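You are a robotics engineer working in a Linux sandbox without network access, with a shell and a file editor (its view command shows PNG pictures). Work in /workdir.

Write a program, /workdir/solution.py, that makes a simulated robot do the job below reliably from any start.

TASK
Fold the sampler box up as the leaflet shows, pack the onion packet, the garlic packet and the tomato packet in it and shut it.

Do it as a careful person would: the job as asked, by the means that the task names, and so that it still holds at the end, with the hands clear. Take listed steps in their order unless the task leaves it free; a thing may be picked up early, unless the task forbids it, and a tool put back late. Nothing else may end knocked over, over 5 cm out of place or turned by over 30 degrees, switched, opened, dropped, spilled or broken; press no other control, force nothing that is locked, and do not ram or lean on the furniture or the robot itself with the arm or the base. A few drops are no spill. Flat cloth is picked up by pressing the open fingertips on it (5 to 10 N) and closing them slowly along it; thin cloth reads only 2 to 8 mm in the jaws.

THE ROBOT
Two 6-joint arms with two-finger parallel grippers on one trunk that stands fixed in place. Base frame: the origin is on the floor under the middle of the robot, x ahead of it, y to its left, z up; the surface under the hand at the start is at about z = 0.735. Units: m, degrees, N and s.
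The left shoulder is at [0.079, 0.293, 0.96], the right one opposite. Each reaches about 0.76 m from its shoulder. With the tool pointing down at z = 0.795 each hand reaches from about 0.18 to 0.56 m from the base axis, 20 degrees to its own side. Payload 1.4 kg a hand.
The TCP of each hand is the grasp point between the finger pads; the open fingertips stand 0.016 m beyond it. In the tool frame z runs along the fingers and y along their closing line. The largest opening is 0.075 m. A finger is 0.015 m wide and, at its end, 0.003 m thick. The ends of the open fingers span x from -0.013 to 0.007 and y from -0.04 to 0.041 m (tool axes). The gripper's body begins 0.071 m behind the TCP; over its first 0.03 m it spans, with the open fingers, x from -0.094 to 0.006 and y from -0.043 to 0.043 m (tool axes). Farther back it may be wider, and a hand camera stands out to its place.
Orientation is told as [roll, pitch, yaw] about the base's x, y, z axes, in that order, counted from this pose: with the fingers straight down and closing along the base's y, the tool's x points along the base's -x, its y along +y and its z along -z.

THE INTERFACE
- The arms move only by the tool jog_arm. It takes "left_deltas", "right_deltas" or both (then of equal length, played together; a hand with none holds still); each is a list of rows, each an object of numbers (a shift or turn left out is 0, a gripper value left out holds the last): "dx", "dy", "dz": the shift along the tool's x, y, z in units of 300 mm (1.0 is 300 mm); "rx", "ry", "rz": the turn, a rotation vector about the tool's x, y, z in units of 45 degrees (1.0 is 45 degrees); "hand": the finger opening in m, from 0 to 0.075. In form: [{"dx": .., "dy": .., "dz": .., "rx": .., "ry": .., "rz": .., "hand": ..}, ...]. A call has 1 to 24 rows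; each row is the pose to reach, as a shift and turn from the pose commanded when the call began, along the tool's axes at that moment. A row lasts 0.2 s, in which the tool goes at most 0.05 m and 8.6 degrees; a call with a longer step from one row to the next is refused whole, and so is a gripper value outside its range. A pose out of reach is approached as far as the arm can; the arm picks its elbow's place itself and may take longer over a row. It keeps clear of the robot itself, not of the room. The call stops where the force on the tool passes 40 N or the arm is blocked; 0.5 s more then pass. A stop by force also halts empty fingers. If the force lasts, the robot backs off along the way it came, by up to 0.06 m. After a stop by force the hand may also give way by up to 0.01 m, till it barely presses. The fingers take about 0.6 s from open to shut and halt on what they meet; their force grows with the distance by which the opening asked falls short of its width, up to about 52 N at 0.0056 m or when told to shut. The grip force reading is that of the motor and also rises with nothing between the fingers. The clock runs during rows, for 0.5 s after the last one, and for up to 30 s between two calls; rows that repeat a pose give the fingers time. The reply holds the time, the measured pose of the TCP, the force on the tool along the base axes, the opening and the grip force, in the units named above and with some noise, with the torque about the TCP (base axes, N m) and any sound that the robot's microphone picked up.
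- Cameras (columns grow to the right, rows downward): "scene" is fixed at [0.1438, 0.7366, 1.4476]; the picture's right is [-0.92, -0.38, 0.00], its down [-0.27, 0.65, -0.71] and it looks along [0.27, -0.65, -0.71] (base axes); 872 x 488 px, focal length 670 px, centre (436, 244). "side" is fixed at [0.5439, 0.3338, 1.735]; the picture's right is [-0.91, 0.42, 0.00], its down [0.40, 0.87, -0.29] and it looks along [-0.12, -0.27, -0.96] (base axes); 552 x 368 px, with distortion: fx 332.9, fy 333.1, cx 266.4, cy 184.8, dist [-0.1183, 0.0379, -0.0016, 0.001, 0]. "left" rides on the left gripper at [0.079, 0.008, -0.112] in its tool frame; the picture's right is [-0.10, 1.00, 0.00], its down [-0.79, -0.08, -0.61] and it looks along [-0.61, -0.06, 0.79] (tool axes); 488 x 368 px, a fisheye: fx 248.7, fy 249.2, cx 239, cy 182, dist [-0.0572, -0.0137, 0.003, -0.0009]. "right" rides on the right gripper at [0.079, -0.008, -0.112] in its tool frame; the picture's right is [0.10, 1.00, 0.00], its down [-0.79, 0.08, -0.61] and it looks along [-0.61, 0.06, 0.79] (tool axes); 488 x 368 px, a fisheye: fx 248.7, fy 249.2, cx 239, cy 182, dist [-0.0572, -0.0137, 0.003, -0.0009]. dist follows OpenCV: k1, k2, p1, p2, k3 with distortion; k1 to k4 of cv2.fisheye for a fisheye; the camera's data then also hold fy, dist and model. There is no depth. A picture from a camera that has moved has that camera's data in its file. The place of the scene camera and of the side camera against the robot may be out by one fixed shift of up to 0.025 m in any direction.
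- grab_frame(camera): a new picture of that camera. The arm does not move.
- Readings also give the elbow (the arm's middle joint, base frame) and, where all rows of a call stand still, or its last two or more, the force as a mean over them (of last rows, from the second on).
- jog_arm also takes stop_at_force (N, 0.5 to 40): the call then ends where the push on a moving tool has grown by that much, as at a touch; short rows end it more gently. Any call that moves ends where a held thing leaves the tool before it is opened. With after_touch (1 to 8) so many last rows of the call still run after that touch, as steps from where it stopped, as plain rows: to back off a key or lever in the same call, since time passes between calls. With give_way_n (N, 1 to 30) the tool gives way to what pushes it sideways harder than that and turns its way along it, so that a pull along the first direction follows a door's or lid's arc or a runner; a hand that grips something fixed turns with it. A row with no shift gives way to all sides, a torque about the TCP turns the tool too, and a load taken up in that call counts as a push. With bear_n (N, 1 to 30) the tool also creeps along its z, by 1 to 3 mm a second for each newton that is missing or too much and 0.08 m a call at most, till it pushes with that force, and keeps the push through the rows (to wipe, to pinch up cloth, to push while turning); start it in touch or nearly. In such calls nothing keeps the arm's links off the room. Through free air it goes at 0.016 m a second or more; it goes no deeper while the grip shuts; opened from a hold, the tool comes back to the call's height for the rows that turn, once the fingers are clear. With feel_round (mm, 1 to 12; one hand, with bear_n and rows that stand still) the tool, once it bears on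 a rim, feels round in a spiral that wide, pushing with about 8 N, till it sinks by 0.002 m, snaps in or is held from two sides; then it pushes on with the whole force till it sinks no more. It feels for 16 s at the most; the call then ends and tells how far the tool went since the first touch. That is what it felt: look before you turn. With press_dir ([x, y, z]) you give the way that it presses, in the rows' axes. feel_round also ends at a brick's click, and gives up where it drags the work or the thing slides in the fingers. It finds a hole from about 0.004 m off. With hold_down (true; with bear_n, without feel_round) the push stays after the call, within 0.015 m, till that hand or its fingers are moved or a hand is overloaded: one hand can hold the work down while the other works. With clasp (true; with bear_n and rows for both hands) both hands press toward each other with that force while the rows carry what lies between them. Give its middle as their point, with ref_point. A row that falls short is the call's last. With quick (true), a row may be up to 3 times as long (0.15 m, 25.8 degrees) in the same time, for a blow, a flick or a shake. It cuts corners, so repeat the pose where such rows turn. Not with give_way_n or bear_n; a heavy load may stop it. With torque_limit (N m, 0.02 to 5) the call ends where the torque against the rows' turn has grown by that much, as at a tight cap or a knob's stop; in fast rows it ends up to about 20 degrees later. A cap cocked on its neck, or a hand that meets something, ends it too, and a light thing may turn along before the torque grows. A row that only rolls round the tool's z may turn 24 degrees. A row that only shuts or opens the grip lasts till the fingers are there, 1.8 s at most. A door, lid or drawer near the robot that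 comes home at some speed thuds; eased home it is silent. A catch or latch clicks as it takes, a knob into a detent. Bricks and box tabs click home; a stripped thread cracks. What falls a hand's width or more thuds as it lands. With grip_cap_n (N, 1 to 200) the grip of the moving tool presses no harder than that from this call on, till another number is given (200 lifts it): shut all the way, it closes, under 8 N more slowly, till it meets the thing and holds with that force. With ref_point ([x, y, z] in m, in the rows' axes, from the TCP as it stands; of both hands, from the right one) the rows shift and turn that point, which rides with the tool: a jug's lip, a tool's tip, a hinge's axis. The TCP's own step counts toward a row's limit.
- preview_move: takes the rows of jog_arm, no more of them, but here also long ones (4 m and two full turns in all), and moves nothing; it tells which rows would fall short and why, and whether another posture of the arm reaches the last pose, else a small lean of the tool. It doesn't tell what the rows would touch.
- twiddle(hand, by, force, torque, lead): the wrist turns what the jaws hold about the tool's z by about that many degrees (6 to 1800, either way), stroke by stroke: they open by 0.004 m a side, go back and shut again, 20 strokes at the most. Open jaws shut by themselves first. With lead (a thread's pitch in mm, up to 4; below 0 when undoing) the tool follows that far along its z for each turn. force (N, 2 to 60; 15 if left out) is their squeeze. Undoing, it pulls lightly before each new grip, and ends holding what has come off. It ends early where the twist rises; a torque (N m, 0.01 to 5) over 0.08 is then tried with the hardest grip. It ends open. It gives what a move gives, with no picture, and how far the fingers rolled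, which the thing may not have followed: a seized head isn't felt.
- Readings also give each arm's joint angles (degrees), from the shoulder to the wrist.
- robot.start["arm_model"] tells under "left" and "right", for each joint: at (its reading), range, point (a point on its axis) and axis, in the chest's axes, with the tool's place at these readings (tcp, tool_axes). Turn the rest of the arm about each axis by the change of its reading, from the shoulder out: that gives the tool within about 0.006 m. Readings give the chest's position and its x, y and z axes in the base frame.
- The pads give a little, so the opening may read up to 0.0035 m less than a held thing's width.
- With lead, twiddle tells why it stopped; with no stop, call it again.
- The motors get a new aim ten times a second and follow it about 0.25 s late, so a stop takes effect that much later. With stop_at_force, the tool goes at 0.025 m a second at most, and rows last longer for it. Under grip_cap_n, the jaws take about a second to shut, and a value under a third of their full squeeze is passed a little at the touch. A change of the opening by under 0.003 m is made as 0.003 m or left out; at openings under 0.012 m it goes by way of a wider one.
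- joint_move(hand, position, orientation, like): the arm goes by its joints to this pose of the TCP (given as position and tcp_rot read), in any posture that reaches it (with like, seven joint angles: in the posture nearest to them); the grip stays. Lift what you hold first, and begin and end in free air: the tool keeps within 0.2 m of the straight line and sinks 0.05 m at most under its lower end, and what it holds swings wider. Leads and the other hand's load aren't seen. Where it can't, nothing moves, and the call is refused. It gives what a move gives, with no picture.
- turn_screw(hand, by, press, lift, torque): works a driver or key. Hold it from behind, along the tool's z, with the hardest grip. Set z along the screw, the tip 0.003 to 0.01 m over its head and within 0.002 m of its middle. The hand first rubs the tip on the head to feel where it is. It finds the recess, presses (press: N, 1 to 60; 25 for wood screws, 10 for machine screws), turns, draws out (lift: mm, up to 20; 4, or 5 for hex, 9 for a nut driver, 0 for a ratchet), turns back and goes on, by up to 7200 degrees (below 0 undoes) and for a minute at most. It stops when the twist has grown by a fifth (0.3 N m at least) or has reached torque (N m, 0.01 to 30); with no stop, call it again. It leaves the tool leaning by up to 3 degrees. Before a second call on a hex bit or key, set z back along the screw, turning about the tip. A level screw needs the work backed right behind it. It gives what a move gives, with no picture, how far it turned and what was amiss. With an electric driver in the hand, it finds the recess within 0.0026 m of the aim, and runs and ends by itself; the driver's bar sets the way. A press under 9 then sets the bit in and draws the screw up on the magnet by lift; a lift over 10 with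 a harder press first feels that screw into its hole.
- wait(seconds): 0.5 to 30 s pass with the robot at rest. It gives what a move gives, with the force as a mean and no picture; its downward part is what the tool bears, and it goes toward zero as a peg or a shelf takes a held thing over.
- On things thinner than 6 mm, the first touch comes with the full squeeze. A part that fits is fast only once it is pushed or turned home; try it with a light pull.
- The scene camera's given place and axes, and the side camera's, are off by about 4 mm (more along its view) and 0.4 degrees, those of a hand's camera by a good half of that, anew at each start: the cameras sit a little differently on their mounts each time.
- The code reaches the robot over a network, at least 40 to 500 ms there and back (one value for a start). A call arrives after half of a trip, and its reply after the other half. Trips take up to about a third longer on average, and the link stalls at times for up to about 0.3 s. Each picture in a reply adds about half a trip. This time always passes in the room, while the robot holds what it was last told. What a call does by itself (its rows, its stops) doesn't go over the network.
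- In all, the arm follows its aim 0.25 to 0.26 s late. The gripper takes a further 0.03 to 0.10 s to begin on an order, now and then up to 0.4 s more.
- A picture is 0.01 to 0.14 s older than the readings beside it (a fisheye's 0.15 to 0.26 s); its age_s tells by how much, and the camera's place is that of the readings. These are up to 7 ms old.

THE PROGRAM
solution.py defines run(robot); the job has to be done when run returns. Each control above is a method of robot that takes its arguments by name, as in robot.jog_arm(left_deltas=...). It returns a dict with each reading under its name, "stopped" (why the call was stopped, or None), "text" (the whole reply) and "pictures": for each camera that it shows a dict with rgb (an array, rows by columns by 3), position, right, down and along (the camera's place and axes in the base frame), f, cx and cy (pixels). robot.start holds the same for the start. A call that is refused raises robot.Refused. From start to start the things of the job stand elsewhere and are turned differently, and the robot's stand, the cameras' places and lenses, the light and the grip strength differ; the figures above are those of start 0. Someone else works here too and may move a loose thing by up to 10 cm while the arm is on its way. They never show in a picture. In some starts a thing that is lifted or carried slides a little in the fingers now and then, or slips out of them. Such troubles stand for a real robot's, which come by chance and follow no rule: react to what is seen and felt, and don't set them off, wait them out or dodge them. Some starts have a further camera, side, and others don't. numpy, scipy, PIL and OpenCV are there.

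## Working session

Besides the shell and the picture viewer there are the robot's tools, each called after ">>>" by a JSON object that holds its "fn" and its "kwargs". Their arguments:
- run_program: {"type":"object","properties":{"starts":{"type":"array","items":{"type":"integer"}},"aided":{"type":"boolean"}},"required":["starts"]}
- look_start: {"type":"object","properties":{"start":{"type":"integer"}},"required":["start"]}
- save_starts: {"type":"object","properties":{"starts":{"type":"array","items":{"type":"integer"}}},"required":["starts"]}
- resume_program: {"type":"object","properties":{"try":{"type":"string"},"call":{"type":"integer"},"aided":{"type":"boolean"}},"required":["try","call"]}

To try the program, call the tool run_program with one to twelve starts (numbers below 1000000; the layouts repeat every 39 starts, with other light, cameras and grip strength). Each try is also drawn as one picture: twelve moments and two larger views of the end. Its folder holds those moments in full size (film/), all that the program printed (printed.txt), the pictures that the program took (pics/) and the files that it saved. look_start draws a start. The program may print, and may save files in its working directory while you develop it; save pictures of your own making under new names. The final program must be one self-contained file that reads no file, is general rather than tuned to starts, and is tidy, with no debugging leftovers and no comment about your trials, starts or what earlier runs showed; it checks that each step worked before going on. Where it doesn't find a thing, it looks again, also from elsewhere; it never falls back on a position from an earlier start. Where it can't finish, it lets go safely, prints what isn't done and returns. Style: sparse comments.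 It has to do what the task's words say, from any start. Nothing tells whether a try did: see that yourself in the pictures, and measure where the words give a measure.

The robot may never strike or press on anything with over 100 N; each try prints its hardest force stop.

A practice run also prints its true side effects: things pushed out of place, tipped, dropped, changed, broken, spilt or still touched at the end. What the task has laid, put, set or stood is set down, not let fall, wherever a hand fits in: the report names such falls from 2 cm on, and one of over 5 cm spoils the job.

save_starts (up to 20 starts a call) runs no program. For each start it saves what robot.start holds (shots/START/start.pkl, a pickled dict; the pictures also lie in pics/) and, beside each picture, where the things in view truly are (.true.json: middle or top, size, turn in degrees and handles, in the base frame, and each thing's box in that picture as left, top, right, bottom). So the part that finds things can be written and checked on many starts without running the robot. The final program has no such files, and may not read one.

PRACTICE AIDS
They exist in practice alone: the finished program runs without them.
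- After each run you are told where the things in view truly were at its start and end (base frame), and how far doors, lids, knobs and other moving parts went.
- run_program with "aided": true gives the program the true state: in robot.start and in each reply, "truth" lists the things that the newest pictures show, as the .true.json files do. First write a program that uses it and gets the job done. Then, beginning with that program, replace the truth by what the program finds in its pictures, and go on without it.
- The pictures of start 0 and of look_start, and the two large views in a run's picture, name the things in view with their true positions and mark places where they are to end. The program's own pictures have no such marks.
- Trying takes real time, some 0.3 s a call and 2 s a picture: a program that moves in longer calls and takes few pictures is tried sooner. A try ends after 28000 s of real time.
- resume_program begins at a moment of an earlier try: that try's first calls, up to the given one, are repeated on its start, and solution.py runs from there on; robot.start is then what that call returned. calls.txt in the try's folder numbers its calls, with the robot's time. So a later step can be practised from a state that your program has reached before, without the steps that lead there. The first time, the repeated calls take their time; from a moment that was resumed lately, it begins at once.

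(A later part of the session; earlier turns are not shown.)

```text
truly, at the end (base frame, m): sampler box middle [0.405, 0.146, 0.736], turned -160.0 degrees; onion packet middle [0.438, -0.274, 0.751], turned 18.0 degrees; sampler box inside top [0.406, 0.145, 0.738], turned -160.0 degrees; garlic packet middle [0.52, -0.243, 0.751], turned 21.0 degrees; tomato packet middle [0.602, -0.212, 0.751], turned 24.0 degrees; sampler box inner wall middle [0.379, 0.22, 0.791], turned to 71.8 degrees (shut 90.0, open 0.0); sampler box wall top middle [0.372, 0.238, 0.777], turned to 28.3 degrees (shut 90.0, open 0.0); sampler box right front ear middle [0.313, 0.188, 0.765], turned to 79.8 degrees (shut 90.0, open 0.0); sampler box front wall middle [0.377, 0.225, 0.755], turned to 52.8 degrees (shut 90.0, open 0.0); sampler box left front ear middle [0.449, 0.237, 0.764], turned to 80.5 degrees (shut 90.0, open 0.0); sampler box right side middle [0.311, 0.112, 0.76], turned to 79.7 degrees (shut 90.0, open 0.0); sampler box right back ear middle [0.359, 0.049, 0.764], turned to 68.5 degrees (shut 90.0, open 0.0); sampler box left side middle [0.5, 0.181, 0.76], turned to 80.7 degrees (shut 90.0, open 0.0); sampler box right lid wing middle [0.365, -0.063, 0.737], turned to 0.1 degrees (shut 90.0, open 0.0); sampler box left back ear middle [0.502, 0.101, 0.764], turned to 68.6 degrees (shut 90.0, open 0.0); sampler box back wall middle [0.437, 0.059, 0.737], turned to 0.2 degrees (shut 90.0, open 0.0)
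truly, parts that move: sampler box front wall turns from 90 (shut) to 0 (open) degrees: -0 at the start, -0.4 to 95.9 on the way, 52.8 at the end; sampler box wall top turns from 90 (shut) to 0 (open) degrees: -0 at the start, -3.7 to 76.6 on the way, 28.3 at the end; sampler box inner wall turns from 90 (shut) to 0 (open) degrees: 0 at the start, 0 to 121.2 on the way, 71.8 at the end; sampler box right front ear turns from 90 (shut) to 0 (open) degrees: -0 at the start, -6.3 to 122.7 on the way, 79.8 at the end; sampler box right side turns from 90 (shut) to 0 (open) degrees: 0 at the start, 0 to 138.9 on the way, 79.7 at the end; sampler box left front ear turns from 90 (shut) to 0 (open) degrees: -0 at the start, -6.7 to 124.6 on the way, 80.5 at the end; sampler box left side turns from 90 (shut) to 0 (open) degrees: 0 at the start, 0 to 139.4 on the way, 80.7 at the end; sampler box back wall turns from 90 (shut) to 0 (open) degrees: -0 at the start, -3.1 to 1.8 on the way, 0.2 at the end

start 21: the program ran to its end; ended at 800 s after 528 calls; force stops 0; side effects: none; picture: runs/075_start21/film.png
truly, at the start (base frame, m): sampler box middle [0.428, 0.129, 0.736], turned -107.0 degrees; onion packet middle [0.428, -0.231, 0.751], turned 26.0 degrees; sampler box inside top [0.43, 0.128, 0.738], turned -107.0 degrees; garlic packet middle [0.505, -0.189, 0.751], turned 29.0 degrees; tomato packet middle [0.582, -0.146, 0.751], turned 32.0 degrees; sampler box right front ear middle [0.303, 0.041, 0.736], turned to -0.0 degrees (shut 90.0, open 0.0); sampler box inner wall middle [0.288, 0.17, 0.736], turned to -0.0 degrees (shut 90.0, open 0.0); sampler box wall top middle [0.313, 0.163, 0.736], turned to -0.0 degrees (shut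 90.0, open 0.0); sampler box front wall middle [0.339, 0.155, 0.736], turned to -0.0 degrees (shut 90.0, open 0.0); sampler box right side middle [0.394, 0.013, 0.736], turned to 0.0 degrees (shut 90.0, open 0.0); sampler box left front ear middle [0.371, 0.271, 0.736], turned to -0.0 degrees (shut 90.0, open 0.0); sampler box right back ear middle [0.482, -0.013, 0.736], turned to 0.0 degrees (shut 90.0, open 0.0); packet tray middle [0.505, -0.189, 0.74], turned -61.0 degrees; sampler box back wall middle [0.517, 0.102, 0.736], turned to -0.0 degrees (shut 90.0, open 0.0); sampler box left side middle [0.462, 0.244, 0.736], turned to 0.0 degrees (shut 90.0, open 0.0); sampler box left back ear middle [0.551, 0.217, 0.736], turned to 0.0 degrees (shut 90.0, open 0.0)
truly, at the end (base frame, m): sampler box middle [0.443, 0.089, 0.738], turned -90.0 degrees; onion packet middle [0.428, -0.232, 0.751], turned 26.0 degrees; sampler box inside top [0.445, 0.089, 0.74], turned -90.0 degrees; garlic packet middle [0.505, -0.189, 0.751], turned 29.0 degrees; tomato packet middle [0.582, -0.147, 0.751], turned 32.0 degrees; sampler box left front ear middle [0.366, 0.162, 0.767], turned to 65.8 degrees (shut 90.0, open 0.0); sampler box wall top middle [0.324, 0.088, 0.742], turned to -10.8 degrees (shut 90.0, open 0.0); sampler box inner wall middle [0.297, 0.088, 0.739], turned to 0.9 degrees (shut 90.0, open 0.0); sampler box front wall middle [0.351, 0.088, 0.741], turned to 2.8 degrees (shut 90.0, open 0.0); sampler box right front ear middle [0.366, 0.014, 0.766], turned to 64.0 degrees (shut 90.0, open 0.0); sampler box left side middle [0.443, 0.189, 0.762], turned to 81.5 degrees (shut 90.0, open 0.0); sampler box right side middle [0.444, -0.011, 0.762], turned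 to 81.9 degrees (shut 90.0, open 0.0); sampler box left back ear middle [0.52, 0.165, 0.764], turned to 66.4 degrees (shut 90.0, open 0.0); sampler box right back ear middle [0.52, 0.013, 0.763], turned to 66.1 degrees (shut 90.0, open 0.0); sampler box back wall middle [0.536, 0.089, 0.737], turned to 0.5 degrees (shut 90.0, open 0.0); sampler box lid middle [0.624, 0.089, 0.736], turned to 0.5 degrees (shut 90.0, open 0.0)
truly, parts that move: sampler box right front ear turns from 90 (shut) to 0 (open) degrees: -0 at the start, -11.5 to 124 on the way, 64 at the end; sampler box inner wall turns from 90 (shut) to 0 (open) degrees: -0 at the start, -12.1 to 1.4 on the way, 0.9 at the end; sampler box wall top turns from 90 (shut) to 0 (open) degrees: -0 at the start, -29.7 to 0.6 on the way, -10.8 at the end; sampler box front wall turns from 90 (shut) to 0 (open) degrees: -0 at the start, -14 to 2.9 on the way, 2.8 at the end; sampler box right side turns from 90 (shut) to 0 (open) degrees: 0 at the start, 0 to 141.7 on the way, 81.9 at the end; sampler box left front ear turns from 90 (shut) to 0 (open) degrees: -0 at the start, -9.8 to 120.2 on the way, 65.8 at the end; sampler box right back ear turns from 90 (shut) to 0 (open) degrees: 0 at the start, -11.8 to 119.3 on the way, 66.1 at the end; sampler box back wall turns from 90 (shut) to 0 (open) degrees: -0 at the start, -3.4 to 0.8 on the way, 0.5 at the end

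start 23: the program ran to its end; ended at 673 s after 421 calls; force stops 0; side effects: none; picture: runs/075_start23/film.png
truly, at the start (base frame, m): sampler box middle [0.526, 0.245, 0.736], turned -45.0 degrees; onion packet middle [0.477, -0.249, 0.751], turned 105.0 degrees; sampler box inside top [0.528, 0.246, 0.738], turned -45.0 degrees; garlic packet middle [0.45, -0.165, 0.751], turned 108.0 degrees; tomato packet middle [0.423, -0.081, 0.751], turned 111.0 degrees; sampler box left front ear middle [0.374, 0.262, 0.736], turned to -0.0 degrees (shut 90.0, open 0.0); sampler box inner wall middle [0.424, 0.141, 0.736], turned to 0.0 degrees (shut 90.0, open 0.0); sampler box wall top middle [0.442, 0.16, 0.736], turned to -0.0 degrees (shut 90.0, open 0.0); sampler box front wall middle [0.461, 0.179, 0.736], turned to -0.0 degrees (shut 90.0, open 0.0); sampler box left side middle [0.441, 0.329, 0.736], turned to 0.0 degrees (shut 90.0, open 0.0); sampler box left back ear middle [0.506, 0.395, 0.736], turned to 0.0 degrees (shut 90.0, open 0.0); sampler box right front ear middle [0.545, 0.093, 0.736], turned to -0.0 degrees (shut 90.0, open 0.0); sampler box back wall middle [0.592, 0.311, 0.736], turned to -0.0 degrees (shut 90.0, open 0.0); sampler box right side middle [0.612, 0.161, 0.736], turned to 0.0 degrees (shut 90.0, open 0.0); sampler box left lid wing middle [0.577, 0.452, 0.736], turned to 0.0 degrees (shut 90.0, open 0.0); sampler box right back ear middle [0.677, 0.226, 0.736], turned to 0.0 degrees (shut 90.0, open 0.0)
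truly, at the end (base frame, m): sampler box middle [0.471, 0.292, 0.737], turned -53.0 degrees; onion packet middle [0.477, -0.249, 0.751], turned 105.0 degrees; sampler box inside top [0.472, 0.293, 0.738], turned -53.0 degrees; garlic packet middle [0.45, -0.165, 0.751], turned 108.0 degrees; tomato packet middle [0.423, -0.081, 0.751], turned 111.0 degrees; sampler box right side middle [0.543, 0.196, 0.737], turned to 2.4 degrees (shut 90.0, open 0.0); sampler box right front ear middle [0.468, 0.139, 0.738], turned to 0.3 degrees (shut 90.0, open 0.0); sampler box right back ear middle [0.617, 0.252, 0.738], turned to 0.4 degrees (shut 90.0, open 0.0); sampler box front wall middle [0.397, 0.236, 0.737], turned to 0.0 degrees (shut 90.0, open 0.0); sampler box wall top middle [0.376, 0.22, 0.737], turned to -0.0 degrees (shut 90.0, open 0.0); sampler box back wall middle [0.545, 0.348, 0.737], turned to -0.0 degrees (shut 90.0, open 0.0); sampler box inner wall middle [0.355, 0.204, 0.737], turned to 0.0 degrees (shut 90.0, open 0.0); sampler box left side middle [0.41, 0.373, 0.76], turned to 78.2 degrees (shut 90.0, open 0.0); sampler box right lid wing middle [0.683, 0.315, 0.737], turned to 0.4 degrees (shut 90.0, open 0.0); sampler box left front ear middle [0.334, 0.316, 0.759], turned to -0.9 degrees (shut 90.0, open 0.0); sampler box left back ear middle [0.483, 0.429, 0.759], turned to -1.0 degrees (shut 90.0, open 0.0)
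truly, parts that move: sampler box left front ear turns from 90 (shut) to 0 (open) degrees: -0 at the start, -2.8 to -0 on the way, -0.9 at the end; sampler box inner wall turns from 90 (shut) to 0 (open) degrees: 0 at the start, 0 to 0 on the way, 0 at the end; sampler box wall top turns from 90 (shut) to 0 (open) degrees: -0 at the start, -0 to -0 on the way, -0 at the end; sampler box front wall turns from 90 (shut) to 0 (open) degrees: -0 at the start, -0 to 0.4 on the way, 0 at the end; sampler box left side turns from 90 (shut) to 0 (open) degrees: 0 at the start, 0 to 135.3 on the way, 78.2 at the end; sampler box left back ear turns from 90 (shut) to 0 (open) degrees: 0 at the start, -2.8 to 0 on the way, -1 at the end; sampler box right front ear turns from 90 (shut) to 0 (open) degrees: -0 at the start, -0 to 0.4 on the way, 0.3 at the end; sampler box back wall turns from 90 (shut) to 0 (open) degrees: -0 at the start, -0.3 to 0.1 on the way, -0 at the end

start 18: the program ran to its end; ended at 1163 s after 786 calls; force stops 0; side effects: none; picture: runs/075_start18/film.png
truly, at the start (base frame, m): sampler box middle [0.332, 0.177, 0.736], turned -108.0 degrees; onion packet middle [0.377, -0.124, 0.751], turned -142.0 degrees; sampler box inside top [0.334, 0.177, 0.738], turned -108.0 degrees; garlic packet middle [0.311, -0.182, 0.751], turned -139.0 degrees; tomato packet middle [0.245, -0.24, 0.751], turned -136.0 degrees; packet tray middle [0.311, -0.182, 0.74], turned 131.0 degrees; sampler box right side middle [0.295, 0.063, 0.736], turned to 0.0 degrees (shut 90.0, open 0.0); sampler box right front ear middle [0.205, 0.093, 0.736], turned to -0.0 degrees (shut 90.0, open 0.0); sampler box right back ear middle [0.383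, 0.035, 0.736], turned to 0.0 degrees (shut 90.0, open 0.0); sampler box front wall middle [0.244, 0.206, 0.736], turned to -0.0 degrees (shut 90.0, open 0.0); sampler box back wall middle [0.42, 0.149, 0.736], turned to -0.0 degrees (shut 90.0, open 0.0); sampler box wall top middle [0.218, 0.215, 0.736], turned to -0.0 degrees (shut 90.0, open 0.0); sampler box inner wall middle [0.193, 0.223, 0.736], turned to 0.0 degrees (shut 90.0, open 0.0); sampler box right lid wing middle [0.472, 0.017, 0.736], turned to 0.0 degrees (shut 90.0, open 0.0); sampler box left side middle [0.369, 0.292, 0.736], turned to 0.0 degrees (shut 90.0, open 0.0); sampler box lid middle [0.504, 0.122, 0.736], turned to -0.0 degrees (shut 90.0, open 0.0)
truly, at the end (base frame, m): sampler box middle [0.38, 0.132, 0.737], turned -18.0 degrees; onion packet middle [0.377, -0.124, 0.751], turned -142.0 degrees; sampler box inside top [0.38, 0.134, 0.738], turned -18.0 degrees; garlic packet middle [0.311, -0.182, 0.751], turned -139.0 degrees; tomato packet middle [0.245, -0.24, 0.751], turned -136.0 degrees; sampler box inner wall middle [0.357, 0.06, 0.788], turned to 62.2 degrees (shut 90.0, open 0.0); sampler box wall top middle [0.35, 0.039, 0.777], turned to 46.0 degrees (shut 90.0, open 0.0); sampler box left front ear middle [0.29, 0.087, 0.764], turned to 80.1 degrees (shut 90.0, open 0.0); sampler box front wall middle [0.354, 0.052, 0.755], turned to 51.4 degrees (shut 90.0, open 0.0); sampler box right front ear middle [0.427, 0.043, 0.764], turned to 80.1 degrees (shut 90.0, open 0.0); sampler box left side middle [0.284, 0.163, 0.76], turned to 80.8 degrees (shut 90.0, open 0.0); sampler box left back ear middle [0.33, 0.22, 0.764], turned to 83.5 degrees (shut 90.0, open 0.0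); sampler box right side middle [0.475, 0.101, 0.76], turned to 80.8 degrees (shut 90.0, open 0.0); sampler box right back ear middle [0.475, 0.181, 0.764], turned to 68.0 degrees (shut 90.0, open 0.0); packet tray middle [0.311, -0.182, 0.74], turned 131.0 degrees; sampler box back wall middle [0.408, 0.22, 0.737], turned to -0.0 degrees (shut 90.0, open 0.0)
truly, parts that move: sampler box right side turns from 90 (shut) to 0 (open) degrees: 0 at the start, 0 to 138.8 on the way, 80.8 at the end; sampler box right front ear turns from 90 (shut) to 0 (open) degrees: -0 at the start, -6.2 to 123.9 on the way, 80.1 at the end; sampler box right back ear turns from 90 (shut) to 0 (open) degrees: 0 at the start, -6.4 to 124.1 on the way, 68 at the end; sampler box front wall turns from 90 (shut) to 0 (open) degrees: -0 at the start, -0.2 to 91.9 on the way, 51.4 at the end; sampler box back wall turns from 90 (shut) to 0 (open) degrees: -0 at the start, -2.5 to 0.8 on the way, -0 at the end; sampler box wall top turns from 90 (shut) to 0 (open) degrees: -0 at the start, -0 to 120.4 on the way, 46 at the end; sampler box inner wall turns from 90 (shut) to 0 (open) degrees: 0 at the start, -7.1 to 109.7 on the way, 62.2 at the end; sampler box right lid wing turns from 90 (shut) to 0 (open) degrees: 0 at the start, 0 to 0.3 on the way, 0.3 at the end
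```

```bash
cd /workdir/dev; python3 sm.py 075
```

```text
3 L3 <run_path>.Trouble: the blank is not to be seen
7 L7 [0:0@57] [1:7@255] [2:5@462] T18/7 T46/9 T71/9 T26/6 ! row 5 (left hand): force on tool passed its limit at 43 N (readings are from after stop) t680 ! row 6 (left hand): force on tool passed its limit at 40 N (readings are from after stop) t754 T37/18 T47/28 T52/28 T46/28 T49/28 T47/28 T53/28 <run_path>.Trouble: the front wall will not stay up
9 L9 [0:0@72] [1:10@463] [2:6@742] <run_path>.Trouble: the inner wall will not stay folded
18 L18 [0:0@56] [1:6@230] ! right hand : row 21 (row 21: arm would meet robot's body; short by 0.005 m and 2.0 degrees) t [2:6@482] T56/46 T56/46 T58/46 T60/46 T63/46 T59/46 T60/46 <run_path>.Trouble: the front wall will not stay up
19 L19 [0:0@59] [1:13@438] [2:6@667] ! row 7 (right hand): force on tool passed its limit at 40 N (readings are from after stop) t89 [3:10@1052] [4:3@1154] ! row 7 (left hand): arm was blocked t1286.0 [5:12@1525] [6:5@1697] in -59,8,2 2 0 in 59,7,2 -1 0 in -3,10,2 0 0 [7:3@1830] [8:1@1878] END F89 I90 B88 L95 P84?
21 L21 [0:0@59] [1:6@229] ! left hand missed its grip t467.9 ! right hand : row 6 (row 6: arm would meet robot's body; short by 0.008 m and 3.0 degrees) t49 ! right hand : row 19 (row 19: arm would meet robot's body; short by 0.008 m and 2.0 degrees) t [2:9@612] ! no way to get at inner wall t646.2 ! no way to get at inner wall t663.8 ! no way to get at inner wall t679.2 ! no way to get at inner wall t694.9 ! no way to get at inner wall t710.6 ! no way to get at inner wall t726.3 ! no way to get at inner wall t742.0 ! no way to get at inner wall t757.9 ! no way to get at inner wall t773.5 ! no way to get at inner wall t789.1 <run_path>.Trouble: the inner wall will not stay folded
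22 L22 [0:0@55] [1:10@321] [2:9@647] T21/8 T66/10 T27/8 T48/33 T45/32 T47/33 T55/32 ! row 7 (right hand): arm was blocked t1117.0 T61/33 T46/32 T52/33 T53/33 <run_path>.Trouble: the front wall will not stay up
23 L23 [0:0@64] <run_path>.Trouble: the right side will not stay folded
27 L27 [0:0@54] [1:8@273] [2:7@562] T69/59 ! no way to get at inner wall t973.1 ! no way to get at inner wall t994.4 ! no way to get at inner wall t1016.1 ! no way to get at inner wall t1037.8 ! no way to get at inner wall t1059.7 ! no way to get at inner wall t1082.0 ! no way to get at inner wall t1104.1 ! no way to get at inner wall t1126.2 <run_path>.Trouble: the front wall will not stay up
28 L28 [0:0@59] [1:8@297] RS95/80 [2:5@526] [3:7@788] [4:3@898] [5:10@1204] [6:3@1324] in -64,12,2 0 0 in 58,16,2 0 0 <run_path>.Trouble: the tomato packet is not to be seen
37 L37 [0:0@55] [1:14@434] [2:7@702] [3:8@968] [4:5@1110] ! row 2 (left hand): force on tool passed its limit at 40 N (readings are from after stop) t121 [5:9@1377] [6:4@1514] in -56,11,2 -177 0 ! right hand missed garlic packet t1590.8 ! right hand missed garlic packet t1634.5 <run_path>.Trouble: not all packets are in the box
39 L0 [0:0@59] [1:9@330] [2:7@629] ! row 7 (right hand): force on tool passed its limit at 40 N (readings are from after stop) t94 [3:11@1010] [4:2@1084] [5:9@1370] [6:3@1486] in -61,12,2 1 0 in 57,13,2 4 0 in -4,10,2 0 0 [7:3@1623] B69/52 B69/52 P74/58 ! no way to get at lid t1730.2 L39/49 P71/58 ! no way to get at lid t1761.9 B64/52 L35/49 <run_path>.Trouble: the lid will not stay shut
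```

```bash
cd /workdir/runs; cat > ../dev/lg.sh <<'E'
#!/bin/bash
# lg.sh RUN from-mark n
awk "/^mark $2 /{f=1} f" /workdir/runs/$1/log.txt | grep -v "^  share 0.[67]" | head -${3:-30} | sed 's/ tilt 0 cpu.*//; s/ cpu.*//; s/| off:  |/|/; s/(the readings are.*stop)//' | cut -c1-170
E
chmod +x ../dev/lg.sh; for s in 7 9; do echo == $s; ../dev/lg.sh 075_start$s 2 26; done
```

```text
== 7
mark 2 t 462.4
> inner wall left z -21,4,-98 x 98,1,-21 hold None err 11,-5,-1 t 470.4
  = T5/4 | 406,138,-161 err 10,-7,-1
> inner wall left z -21,4,-98 x 98,1,-21 hold None err 12,-5,-1 t 497.8
! stopped in row 15 (left hand): the held thing left the tool LS78 RS79 LB69 RB69 LF69 RF68 T7 I15 t 507.4
  = T18/7 | off: I0/14 | 407,135,-161 err 9,-7,-1
> inner wall left z -21,4,-98 x 98,1,-21 hold None err 11,-6,-1 t 532.5
  = T46/9 | off: I0/42 | 406,138,-161 err 9,-7,-1
> inner wall left z -21,-3,-98 x 98,-1,-21 hold None err 11,-5,-1 t 559.1
  = T71/9 | off: I0/67 | 406,138,-161 err 9,-5,-1
> inner wall left z 0,32,-95 x 100,0,0 hold 45,12,3 err 7,-4,-1 t 594.2
  = LS68/72 RS74/71 F40/41 T26/6 | off: I0/23 | 406,138,-161 err 8,-6,-1
> inner wall left z 0,34,-94 x 100,0,0 hold 30,40,3 err 9,-8,-1 t 635.5
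! stopped in row 5 (left hand): the force on the tool passed its limit at 43 N  LS89 RS89 LB69 RB69 LF89 RF89 F86 T77 I60 t 680.4
  = LS86/81 RS80/80 F51/52 T39/48 | off: LF69/80 RF68/80 I54/38 | 404,143,-161 err 10,-7,-1
> inner wall left z 0,50,-87 x 100,0,0 hold 30,40,5 err 12,-8,-1 t 719.3
! stopped in row 6 (left hand): the force on the tool passed its limit at 40 N  LS76 RS76 LB69 RB69 LF90 RF90 F90 T-4 I12 t 754.3
  = LS76/76 RS77/75 F50/52 T37/18 | off: LF69/77 RF68/76 I10/28 | 406,144,-162 err 9,-7,0
> inner wall left z -26,33,-91 x 97,9,-24 hold 30,40,5 err 11,-9,0 t 794.3
  = LS83/81 RS80/80 F50/53 T47/28 | off: LF69/80 RF68/80 I46/65 | 407,144,-162 err 11,-7,-1
> inner wall left z -26,48,-84 x 97,13,-22 hold 30,40,3 err 11,-11,-1 t 862.0
  = LS82/81 RS81/80 F51/53 T52/28 | off: LF69/80 RF68/80 I46/71 | 407,144,-162 err 11,-7,0
> inner wall left z -26,48,-84 x 97,13,-22 hold 30,40,3 err 11,-10,0 t 924.3
  = LS82/81 RS81/80 F50/53 T46/28 | off: LF69/80 RF68/80 I54/71 | 407,145,-161 err 10,-7,-1
> inner wall left z -26,48,-84 x 97,13,-22 hold 30,40,3 err 10,-10,-1 t 986.6
  = LS81/81 RS81/80 F50/53 T49/28 | off: LF69/80 RF68/80 I51/72 | 406,146,-161 err 10,-7,0
== 9
mark 2 t 741.6
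> inner wall left z 21,4,-98 x -98,1,-21 hold None err -12,-6,0 t 751.8
  = T2/3 | 393,228,0 err -13,-2,1
> inner wall left z 0,4,-100 x -100,0,0 hold None err -11,-4,0 t 785.1
  = T3/4 | 394,240,0 err -14,-3,0
> inner wall left z 0,4,-100 x -100,0,0 hold None err -13,-4,0 t 819.1
  = T3/5 | 394,250,0 err -14,-2,0
> inner wall left z 21,4,-98 x -98,1,-21 hold None err -13,-5,0 t 853.3
  = T4/6 | 392,260,1 err -15,-3,0
> inner wall left z 41,4,-91 x -91,2,-41 hold None err -13,-6,0 t 887.7
  = T5/7 | 388,266,2 err -14,-3,0
> inner wall left z 41,4,-91 x -91,2,-41 hold None err -12,-5,0 t 921.9
  = T11/14 | 387,272,2 err -14,-2,0
> inner wall left z 21,4,-98 x -98,1,-21 hold None err -14,-5,0 t 954.7
  = T16/19 | 385,279,2 err -14,-2,1
> inner wall left z 21,4,-98 x -98,1,-21 hold None err -14,-5,0 t 987.8
  = T19/22 | 383,290,2 err -14,-2,0
> inner wall left z 0,4,-100 x -100,0,0 hold None err -12,-2,0 t 1021.0
  = T22/25 | 383,307,2 err -15,-3,0
> inner wall left z 0,4,-100 x -100,0,0 hold None err -14,-3,0 t 1055.0
  = T37/32 | off: I0/7 | 382,328,2 err -14,-1,1
Traceback (most recent call last):
  File "solution.py", line 2048, in run
    try: main(robot)
         ~~~~^^^^^^^
  File "solution.py", line 2122, in main
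```

```bash
cd /workdir/dev; wc -l *.py | tail -60; ls ../runs | tail -20
```

```text
     6 ev3.py
    15 ev4.py
    10 ev5.py
   336 f_crew.py
   155 g_job.py
    18 lay.py
    13 lays.py
     2 m0.py
     7 mont.py
    27 off.py
     7 off2.py
     5 pk.py
     1 s11_a.py
     1 s11_back.py
     1 s11_bears.py
     1 s11_click.py
     1 s11_ears.py
     1 s11_flap.py
     1 s11_inner.py
     1 s11_lift.py
     1 s11_pack.py
     1 s11_roll.py
     1 s11_sides.py
     1 s11_survey.py
     1 s11_wings.py
     1 s4_sides.py
     1 s4_survey.py
    16 sm.py
     1 st.py
    17 sv.py
    10 t10.py
     6 t11.py
    17 t12.py
    16 t13.py
    15 t14.py
    16 t15.py
     4 t16.py
     9 t17.py
    13 t18.py
    13 t19.py
    11 t20.py
    11 t21.py
     7 t22.py
     9 t5.py
    13 t7.py
     9 t8.py
    23 t9.py
    24 thaw.py
    14 tl.py
    21 tv.py
     5 x1.py
     6 x3.py
    25 x4.py
     6 x5.py
    23 x6.py
    15 x7.py
    38 x8.py
     9 x9.py
    22 x_roll.py
  2780 total
072_start0
073_start0
074_start0
074_start14
074_start2
074_start26
074_start28
074_start4
075_start18
075_start19
075_start21
075_start22
075_start23
075_start27
075_start28
075_start3
075_start37
075_start39
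075_start7
075_start9
```

```bash
cd /workdir/dev; cat g_job.py
```

```text
# ---------------------------------------------------------------- the job

EARS = [name for name in NAMES if 'ear' in name]
WINGS = [name for name in NAMES if 'wing' in name]
SLOTS = (-60, 60, 0)


class Job(Crew):
    def mishap(self, trouble):
        """Get clear after a stroke has broken off; unless the card merely slid off the fingers, another is tried next."""
        self.setbacks += 'left the tool' not in str(trouble)
        self.recover()

    def attempt(self, tasks, spans, tallest=()):
        """Do whichever of the tasks goes best and see what came of it. spans(name) tells what that may have moved,
        `tallest` the angles at which the card would be most in the way."""
        task = None
        try:
            task = self.prepare(tasks)
            self.perform(task)
            self.box = self.box.bent(dict(tallest))
        except Trouble as trouble:
            self.mishap(trouble)
        self.measure(spans(task.name) if task else {})

    def bend(self, goals, make, spans, tries):
        """Work on creases until each of them rests beyond its goal."""
        def lack():
            return {name: goal - self.bend_of(name) for name, goal in goals.items() if self.bend_of(name) < goal}
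        for _ in range(tries):
            before, setbacks = lack(), self.setbacks
            if not before:
                return
            self.attempt([make(name) for name in before], spans)
            gained = len(lack()) < len(before) or sum(lack().values()) < sum(before.values()) - 4
            self.setbacks = 0 if gained else max(self.setbacks, setbacks + 1)
        if lack():
            raise Trouble('the %s will not stay folded' % min(lack()))

    def bend_of(self, name):
        return self.box.slope(name) if name == 'inner wall' else self.box.angles[name]

    def upward(self, name):
        return {name: (max(self.box.angles[name] - 20, -5), 112)}

    def fold_sides(self):
        self.bend({'left side': 78, 'right side': 78}, lambda name: nip_task(self.box, name, 160), self.upward, 18)

    def fold_ears(self, names=EARS, back=60):
        self.bend({name: 60 if 'front' in name else back for name in names}, lambda name: ear_task(self.box, name, 135 if 'front' in name else 170),
                  lambda name: {PANELS[name].parent: (65, 95), **self.upward(name)}, 3 * len(names) + 2)

    def lock_front(self):
        self.bend({'inner wall': 55}, lambda name: nip_task(self.box, name, 138), lambda name: self.upward('wall top'), 10)
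        spans = {'left side': (65, 95), 'right side': (65, 95), 'front wall': (0, 95), 'wall top': (0, 185)}
        for _ in range(9):
            if self.box.angles['front wall'] < 28:
                self.attempt([lift_task(self.box)], lambda name: {**spans, 'front wall': (0, 66), 'wall top': (0, 100)})
                continue
            self.attempt([roll_task(self.box)], lambda name: spans)
            if self.box.angles['front wall'] > 78:
                break
        else:
            raise Trouble('the front wall will not stay up')
        self.box = self.box.bent({**dict.fromkeys(STANDING, 90)})
        for _ in range(3):
            self.setbacks = 0
            self.attempt([click_task(self.box)], lambda name: {})
            if self.rig.clicks:
                break
        self.measure({'front wall': (20, 95), 'wall top': (60, 185)})
        if self.box.angles['front wall'] < 78:
            raise Trouble('the front wall is not locked')
        self.box = self.box.bent({**dict.fromkeys(STANDING, 90)})

    def tuck_back_ears(self):
        self.fold_ears([name for name in EARS if 'back' in name], 85)

    def fold_lid_edges(self):
        self.bend({**dict.fromkeys(WINGS, 85), 'lid flap': 50}, lambda name: nip_task(self.box, name, 105 if name == 'lid flap' else 170), self.upward, 18)

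    def raise_back(self):
        self.bend({'back wall': 34}, lambda name: back_task(self.box), lambda name: {'back wall': (0, 70), 'lid': (-12, 25)}, 8)

    def take(self, name, task):
        """Grip a packet and lift it. Gives the Way at which it was gripped, or None if it was not where expected."""
        hand, packet = task.hands[0], self.packets[name]
        self.travel(**{hand: Way(shifted(packet @ task.take, 0.07 * EZ), 0.073), other(hand): Way(self.parks[other(hand)], 0.075)})
        found, score = find_packet([self.rig.picture(hand)], name, packet[:3, 3], 0.04, 0.0015, packet[2, 3])
        if score < 0.4 or gap(found, packet)[0] > 0.025 or gap(found, packet)[1] > 12:
            return None
        way = Way(found @ task.take, 0.073)
        self.rig.move(0.08, **{hand: [way.free(0.03 * EZ)]})
        self.arms[hand].learn()
        self.rig.move(0.05, **{hand: [way]})
        way = way.but(jaw=0.052, order=0)
        self.rig.move(squeeze=10, **{hand: [way]})
        self.rig.rest(0.5)
        if not self.holds_packet(hand):
            raise Trouble('the %s hand missed the %s packet' % (hand, name))
        self.rig.move(0.08, **{hand: [way.free(0.07 * EZ)]})
        return way

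    def holds_packet(self, hand):
        return 0.044 < self.arms[hand].opening < 0.055

    def stow(self, name):
        """Carry a packet to the freest place in the box; if that fails, lay it back where it came from."""
        taken = self.packed.values()
        slot = max(SLOTS, key=lambda slot: min([50] + [abs(slot - x) for x in taken]))
        task = self.prepare(pack_tasks(self, self.packets[name], slot, any(abs(slot - x) < 44 for x in taken)))
        hand, way = task.hands[0], self.take(name, task)
        if way is None:
            return
        self.laden = hand
        try:
            self.perform(task)
            self.packets[name] = shifted(self.box.T, self.box.T[:3, 0] * slot / 1000)
        except Trouble:
            self.rig.rest(1)
            if self.holds_packet(hand):
                self.recover()
                self.travel(**{hand: way.free(0.07 * EZ)})
                self.rig.move(0.05, **{hand: [way, way.but(jaw=0.073, order=None), Way(shifted(way.T, 0.07 * EZ), 0.073)]})
            raise
        finally:
            self.laden = None

    def pack(self):
        for _ in range(12):
            self.setbacks %= 4
            name = next(iter(self.packets))
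            self.track(name)
            if name in self.packets:
                try:
                    self.stow(name)
                except Trouble as trouble:
                    self.mishap(trouble)
                self.measure({})
                self.track(name)
            if not self.packets:
                return
        raise Trouble('not all packets are in the box')

    def shut(self):
        for _ in range(4):
            self.attempt([shut_task(self.box)], lambda name: {'back wall': (22, 92), 'lid': (-6, 100), 'lid flap': (0, 100)}, {'back wall': 60, 'lid': 56})
            if self.box.slope('lid') > 171:
                return
        raise Trouble('the lid will not stay shut')

    def steps(self):
        return [self.survey, self.fold_sides, self.fold_ears, self.lock_front, self.tuck_back_ears, self.fold_lid_edges, self.raise_back, self.pack, self.shut]
```

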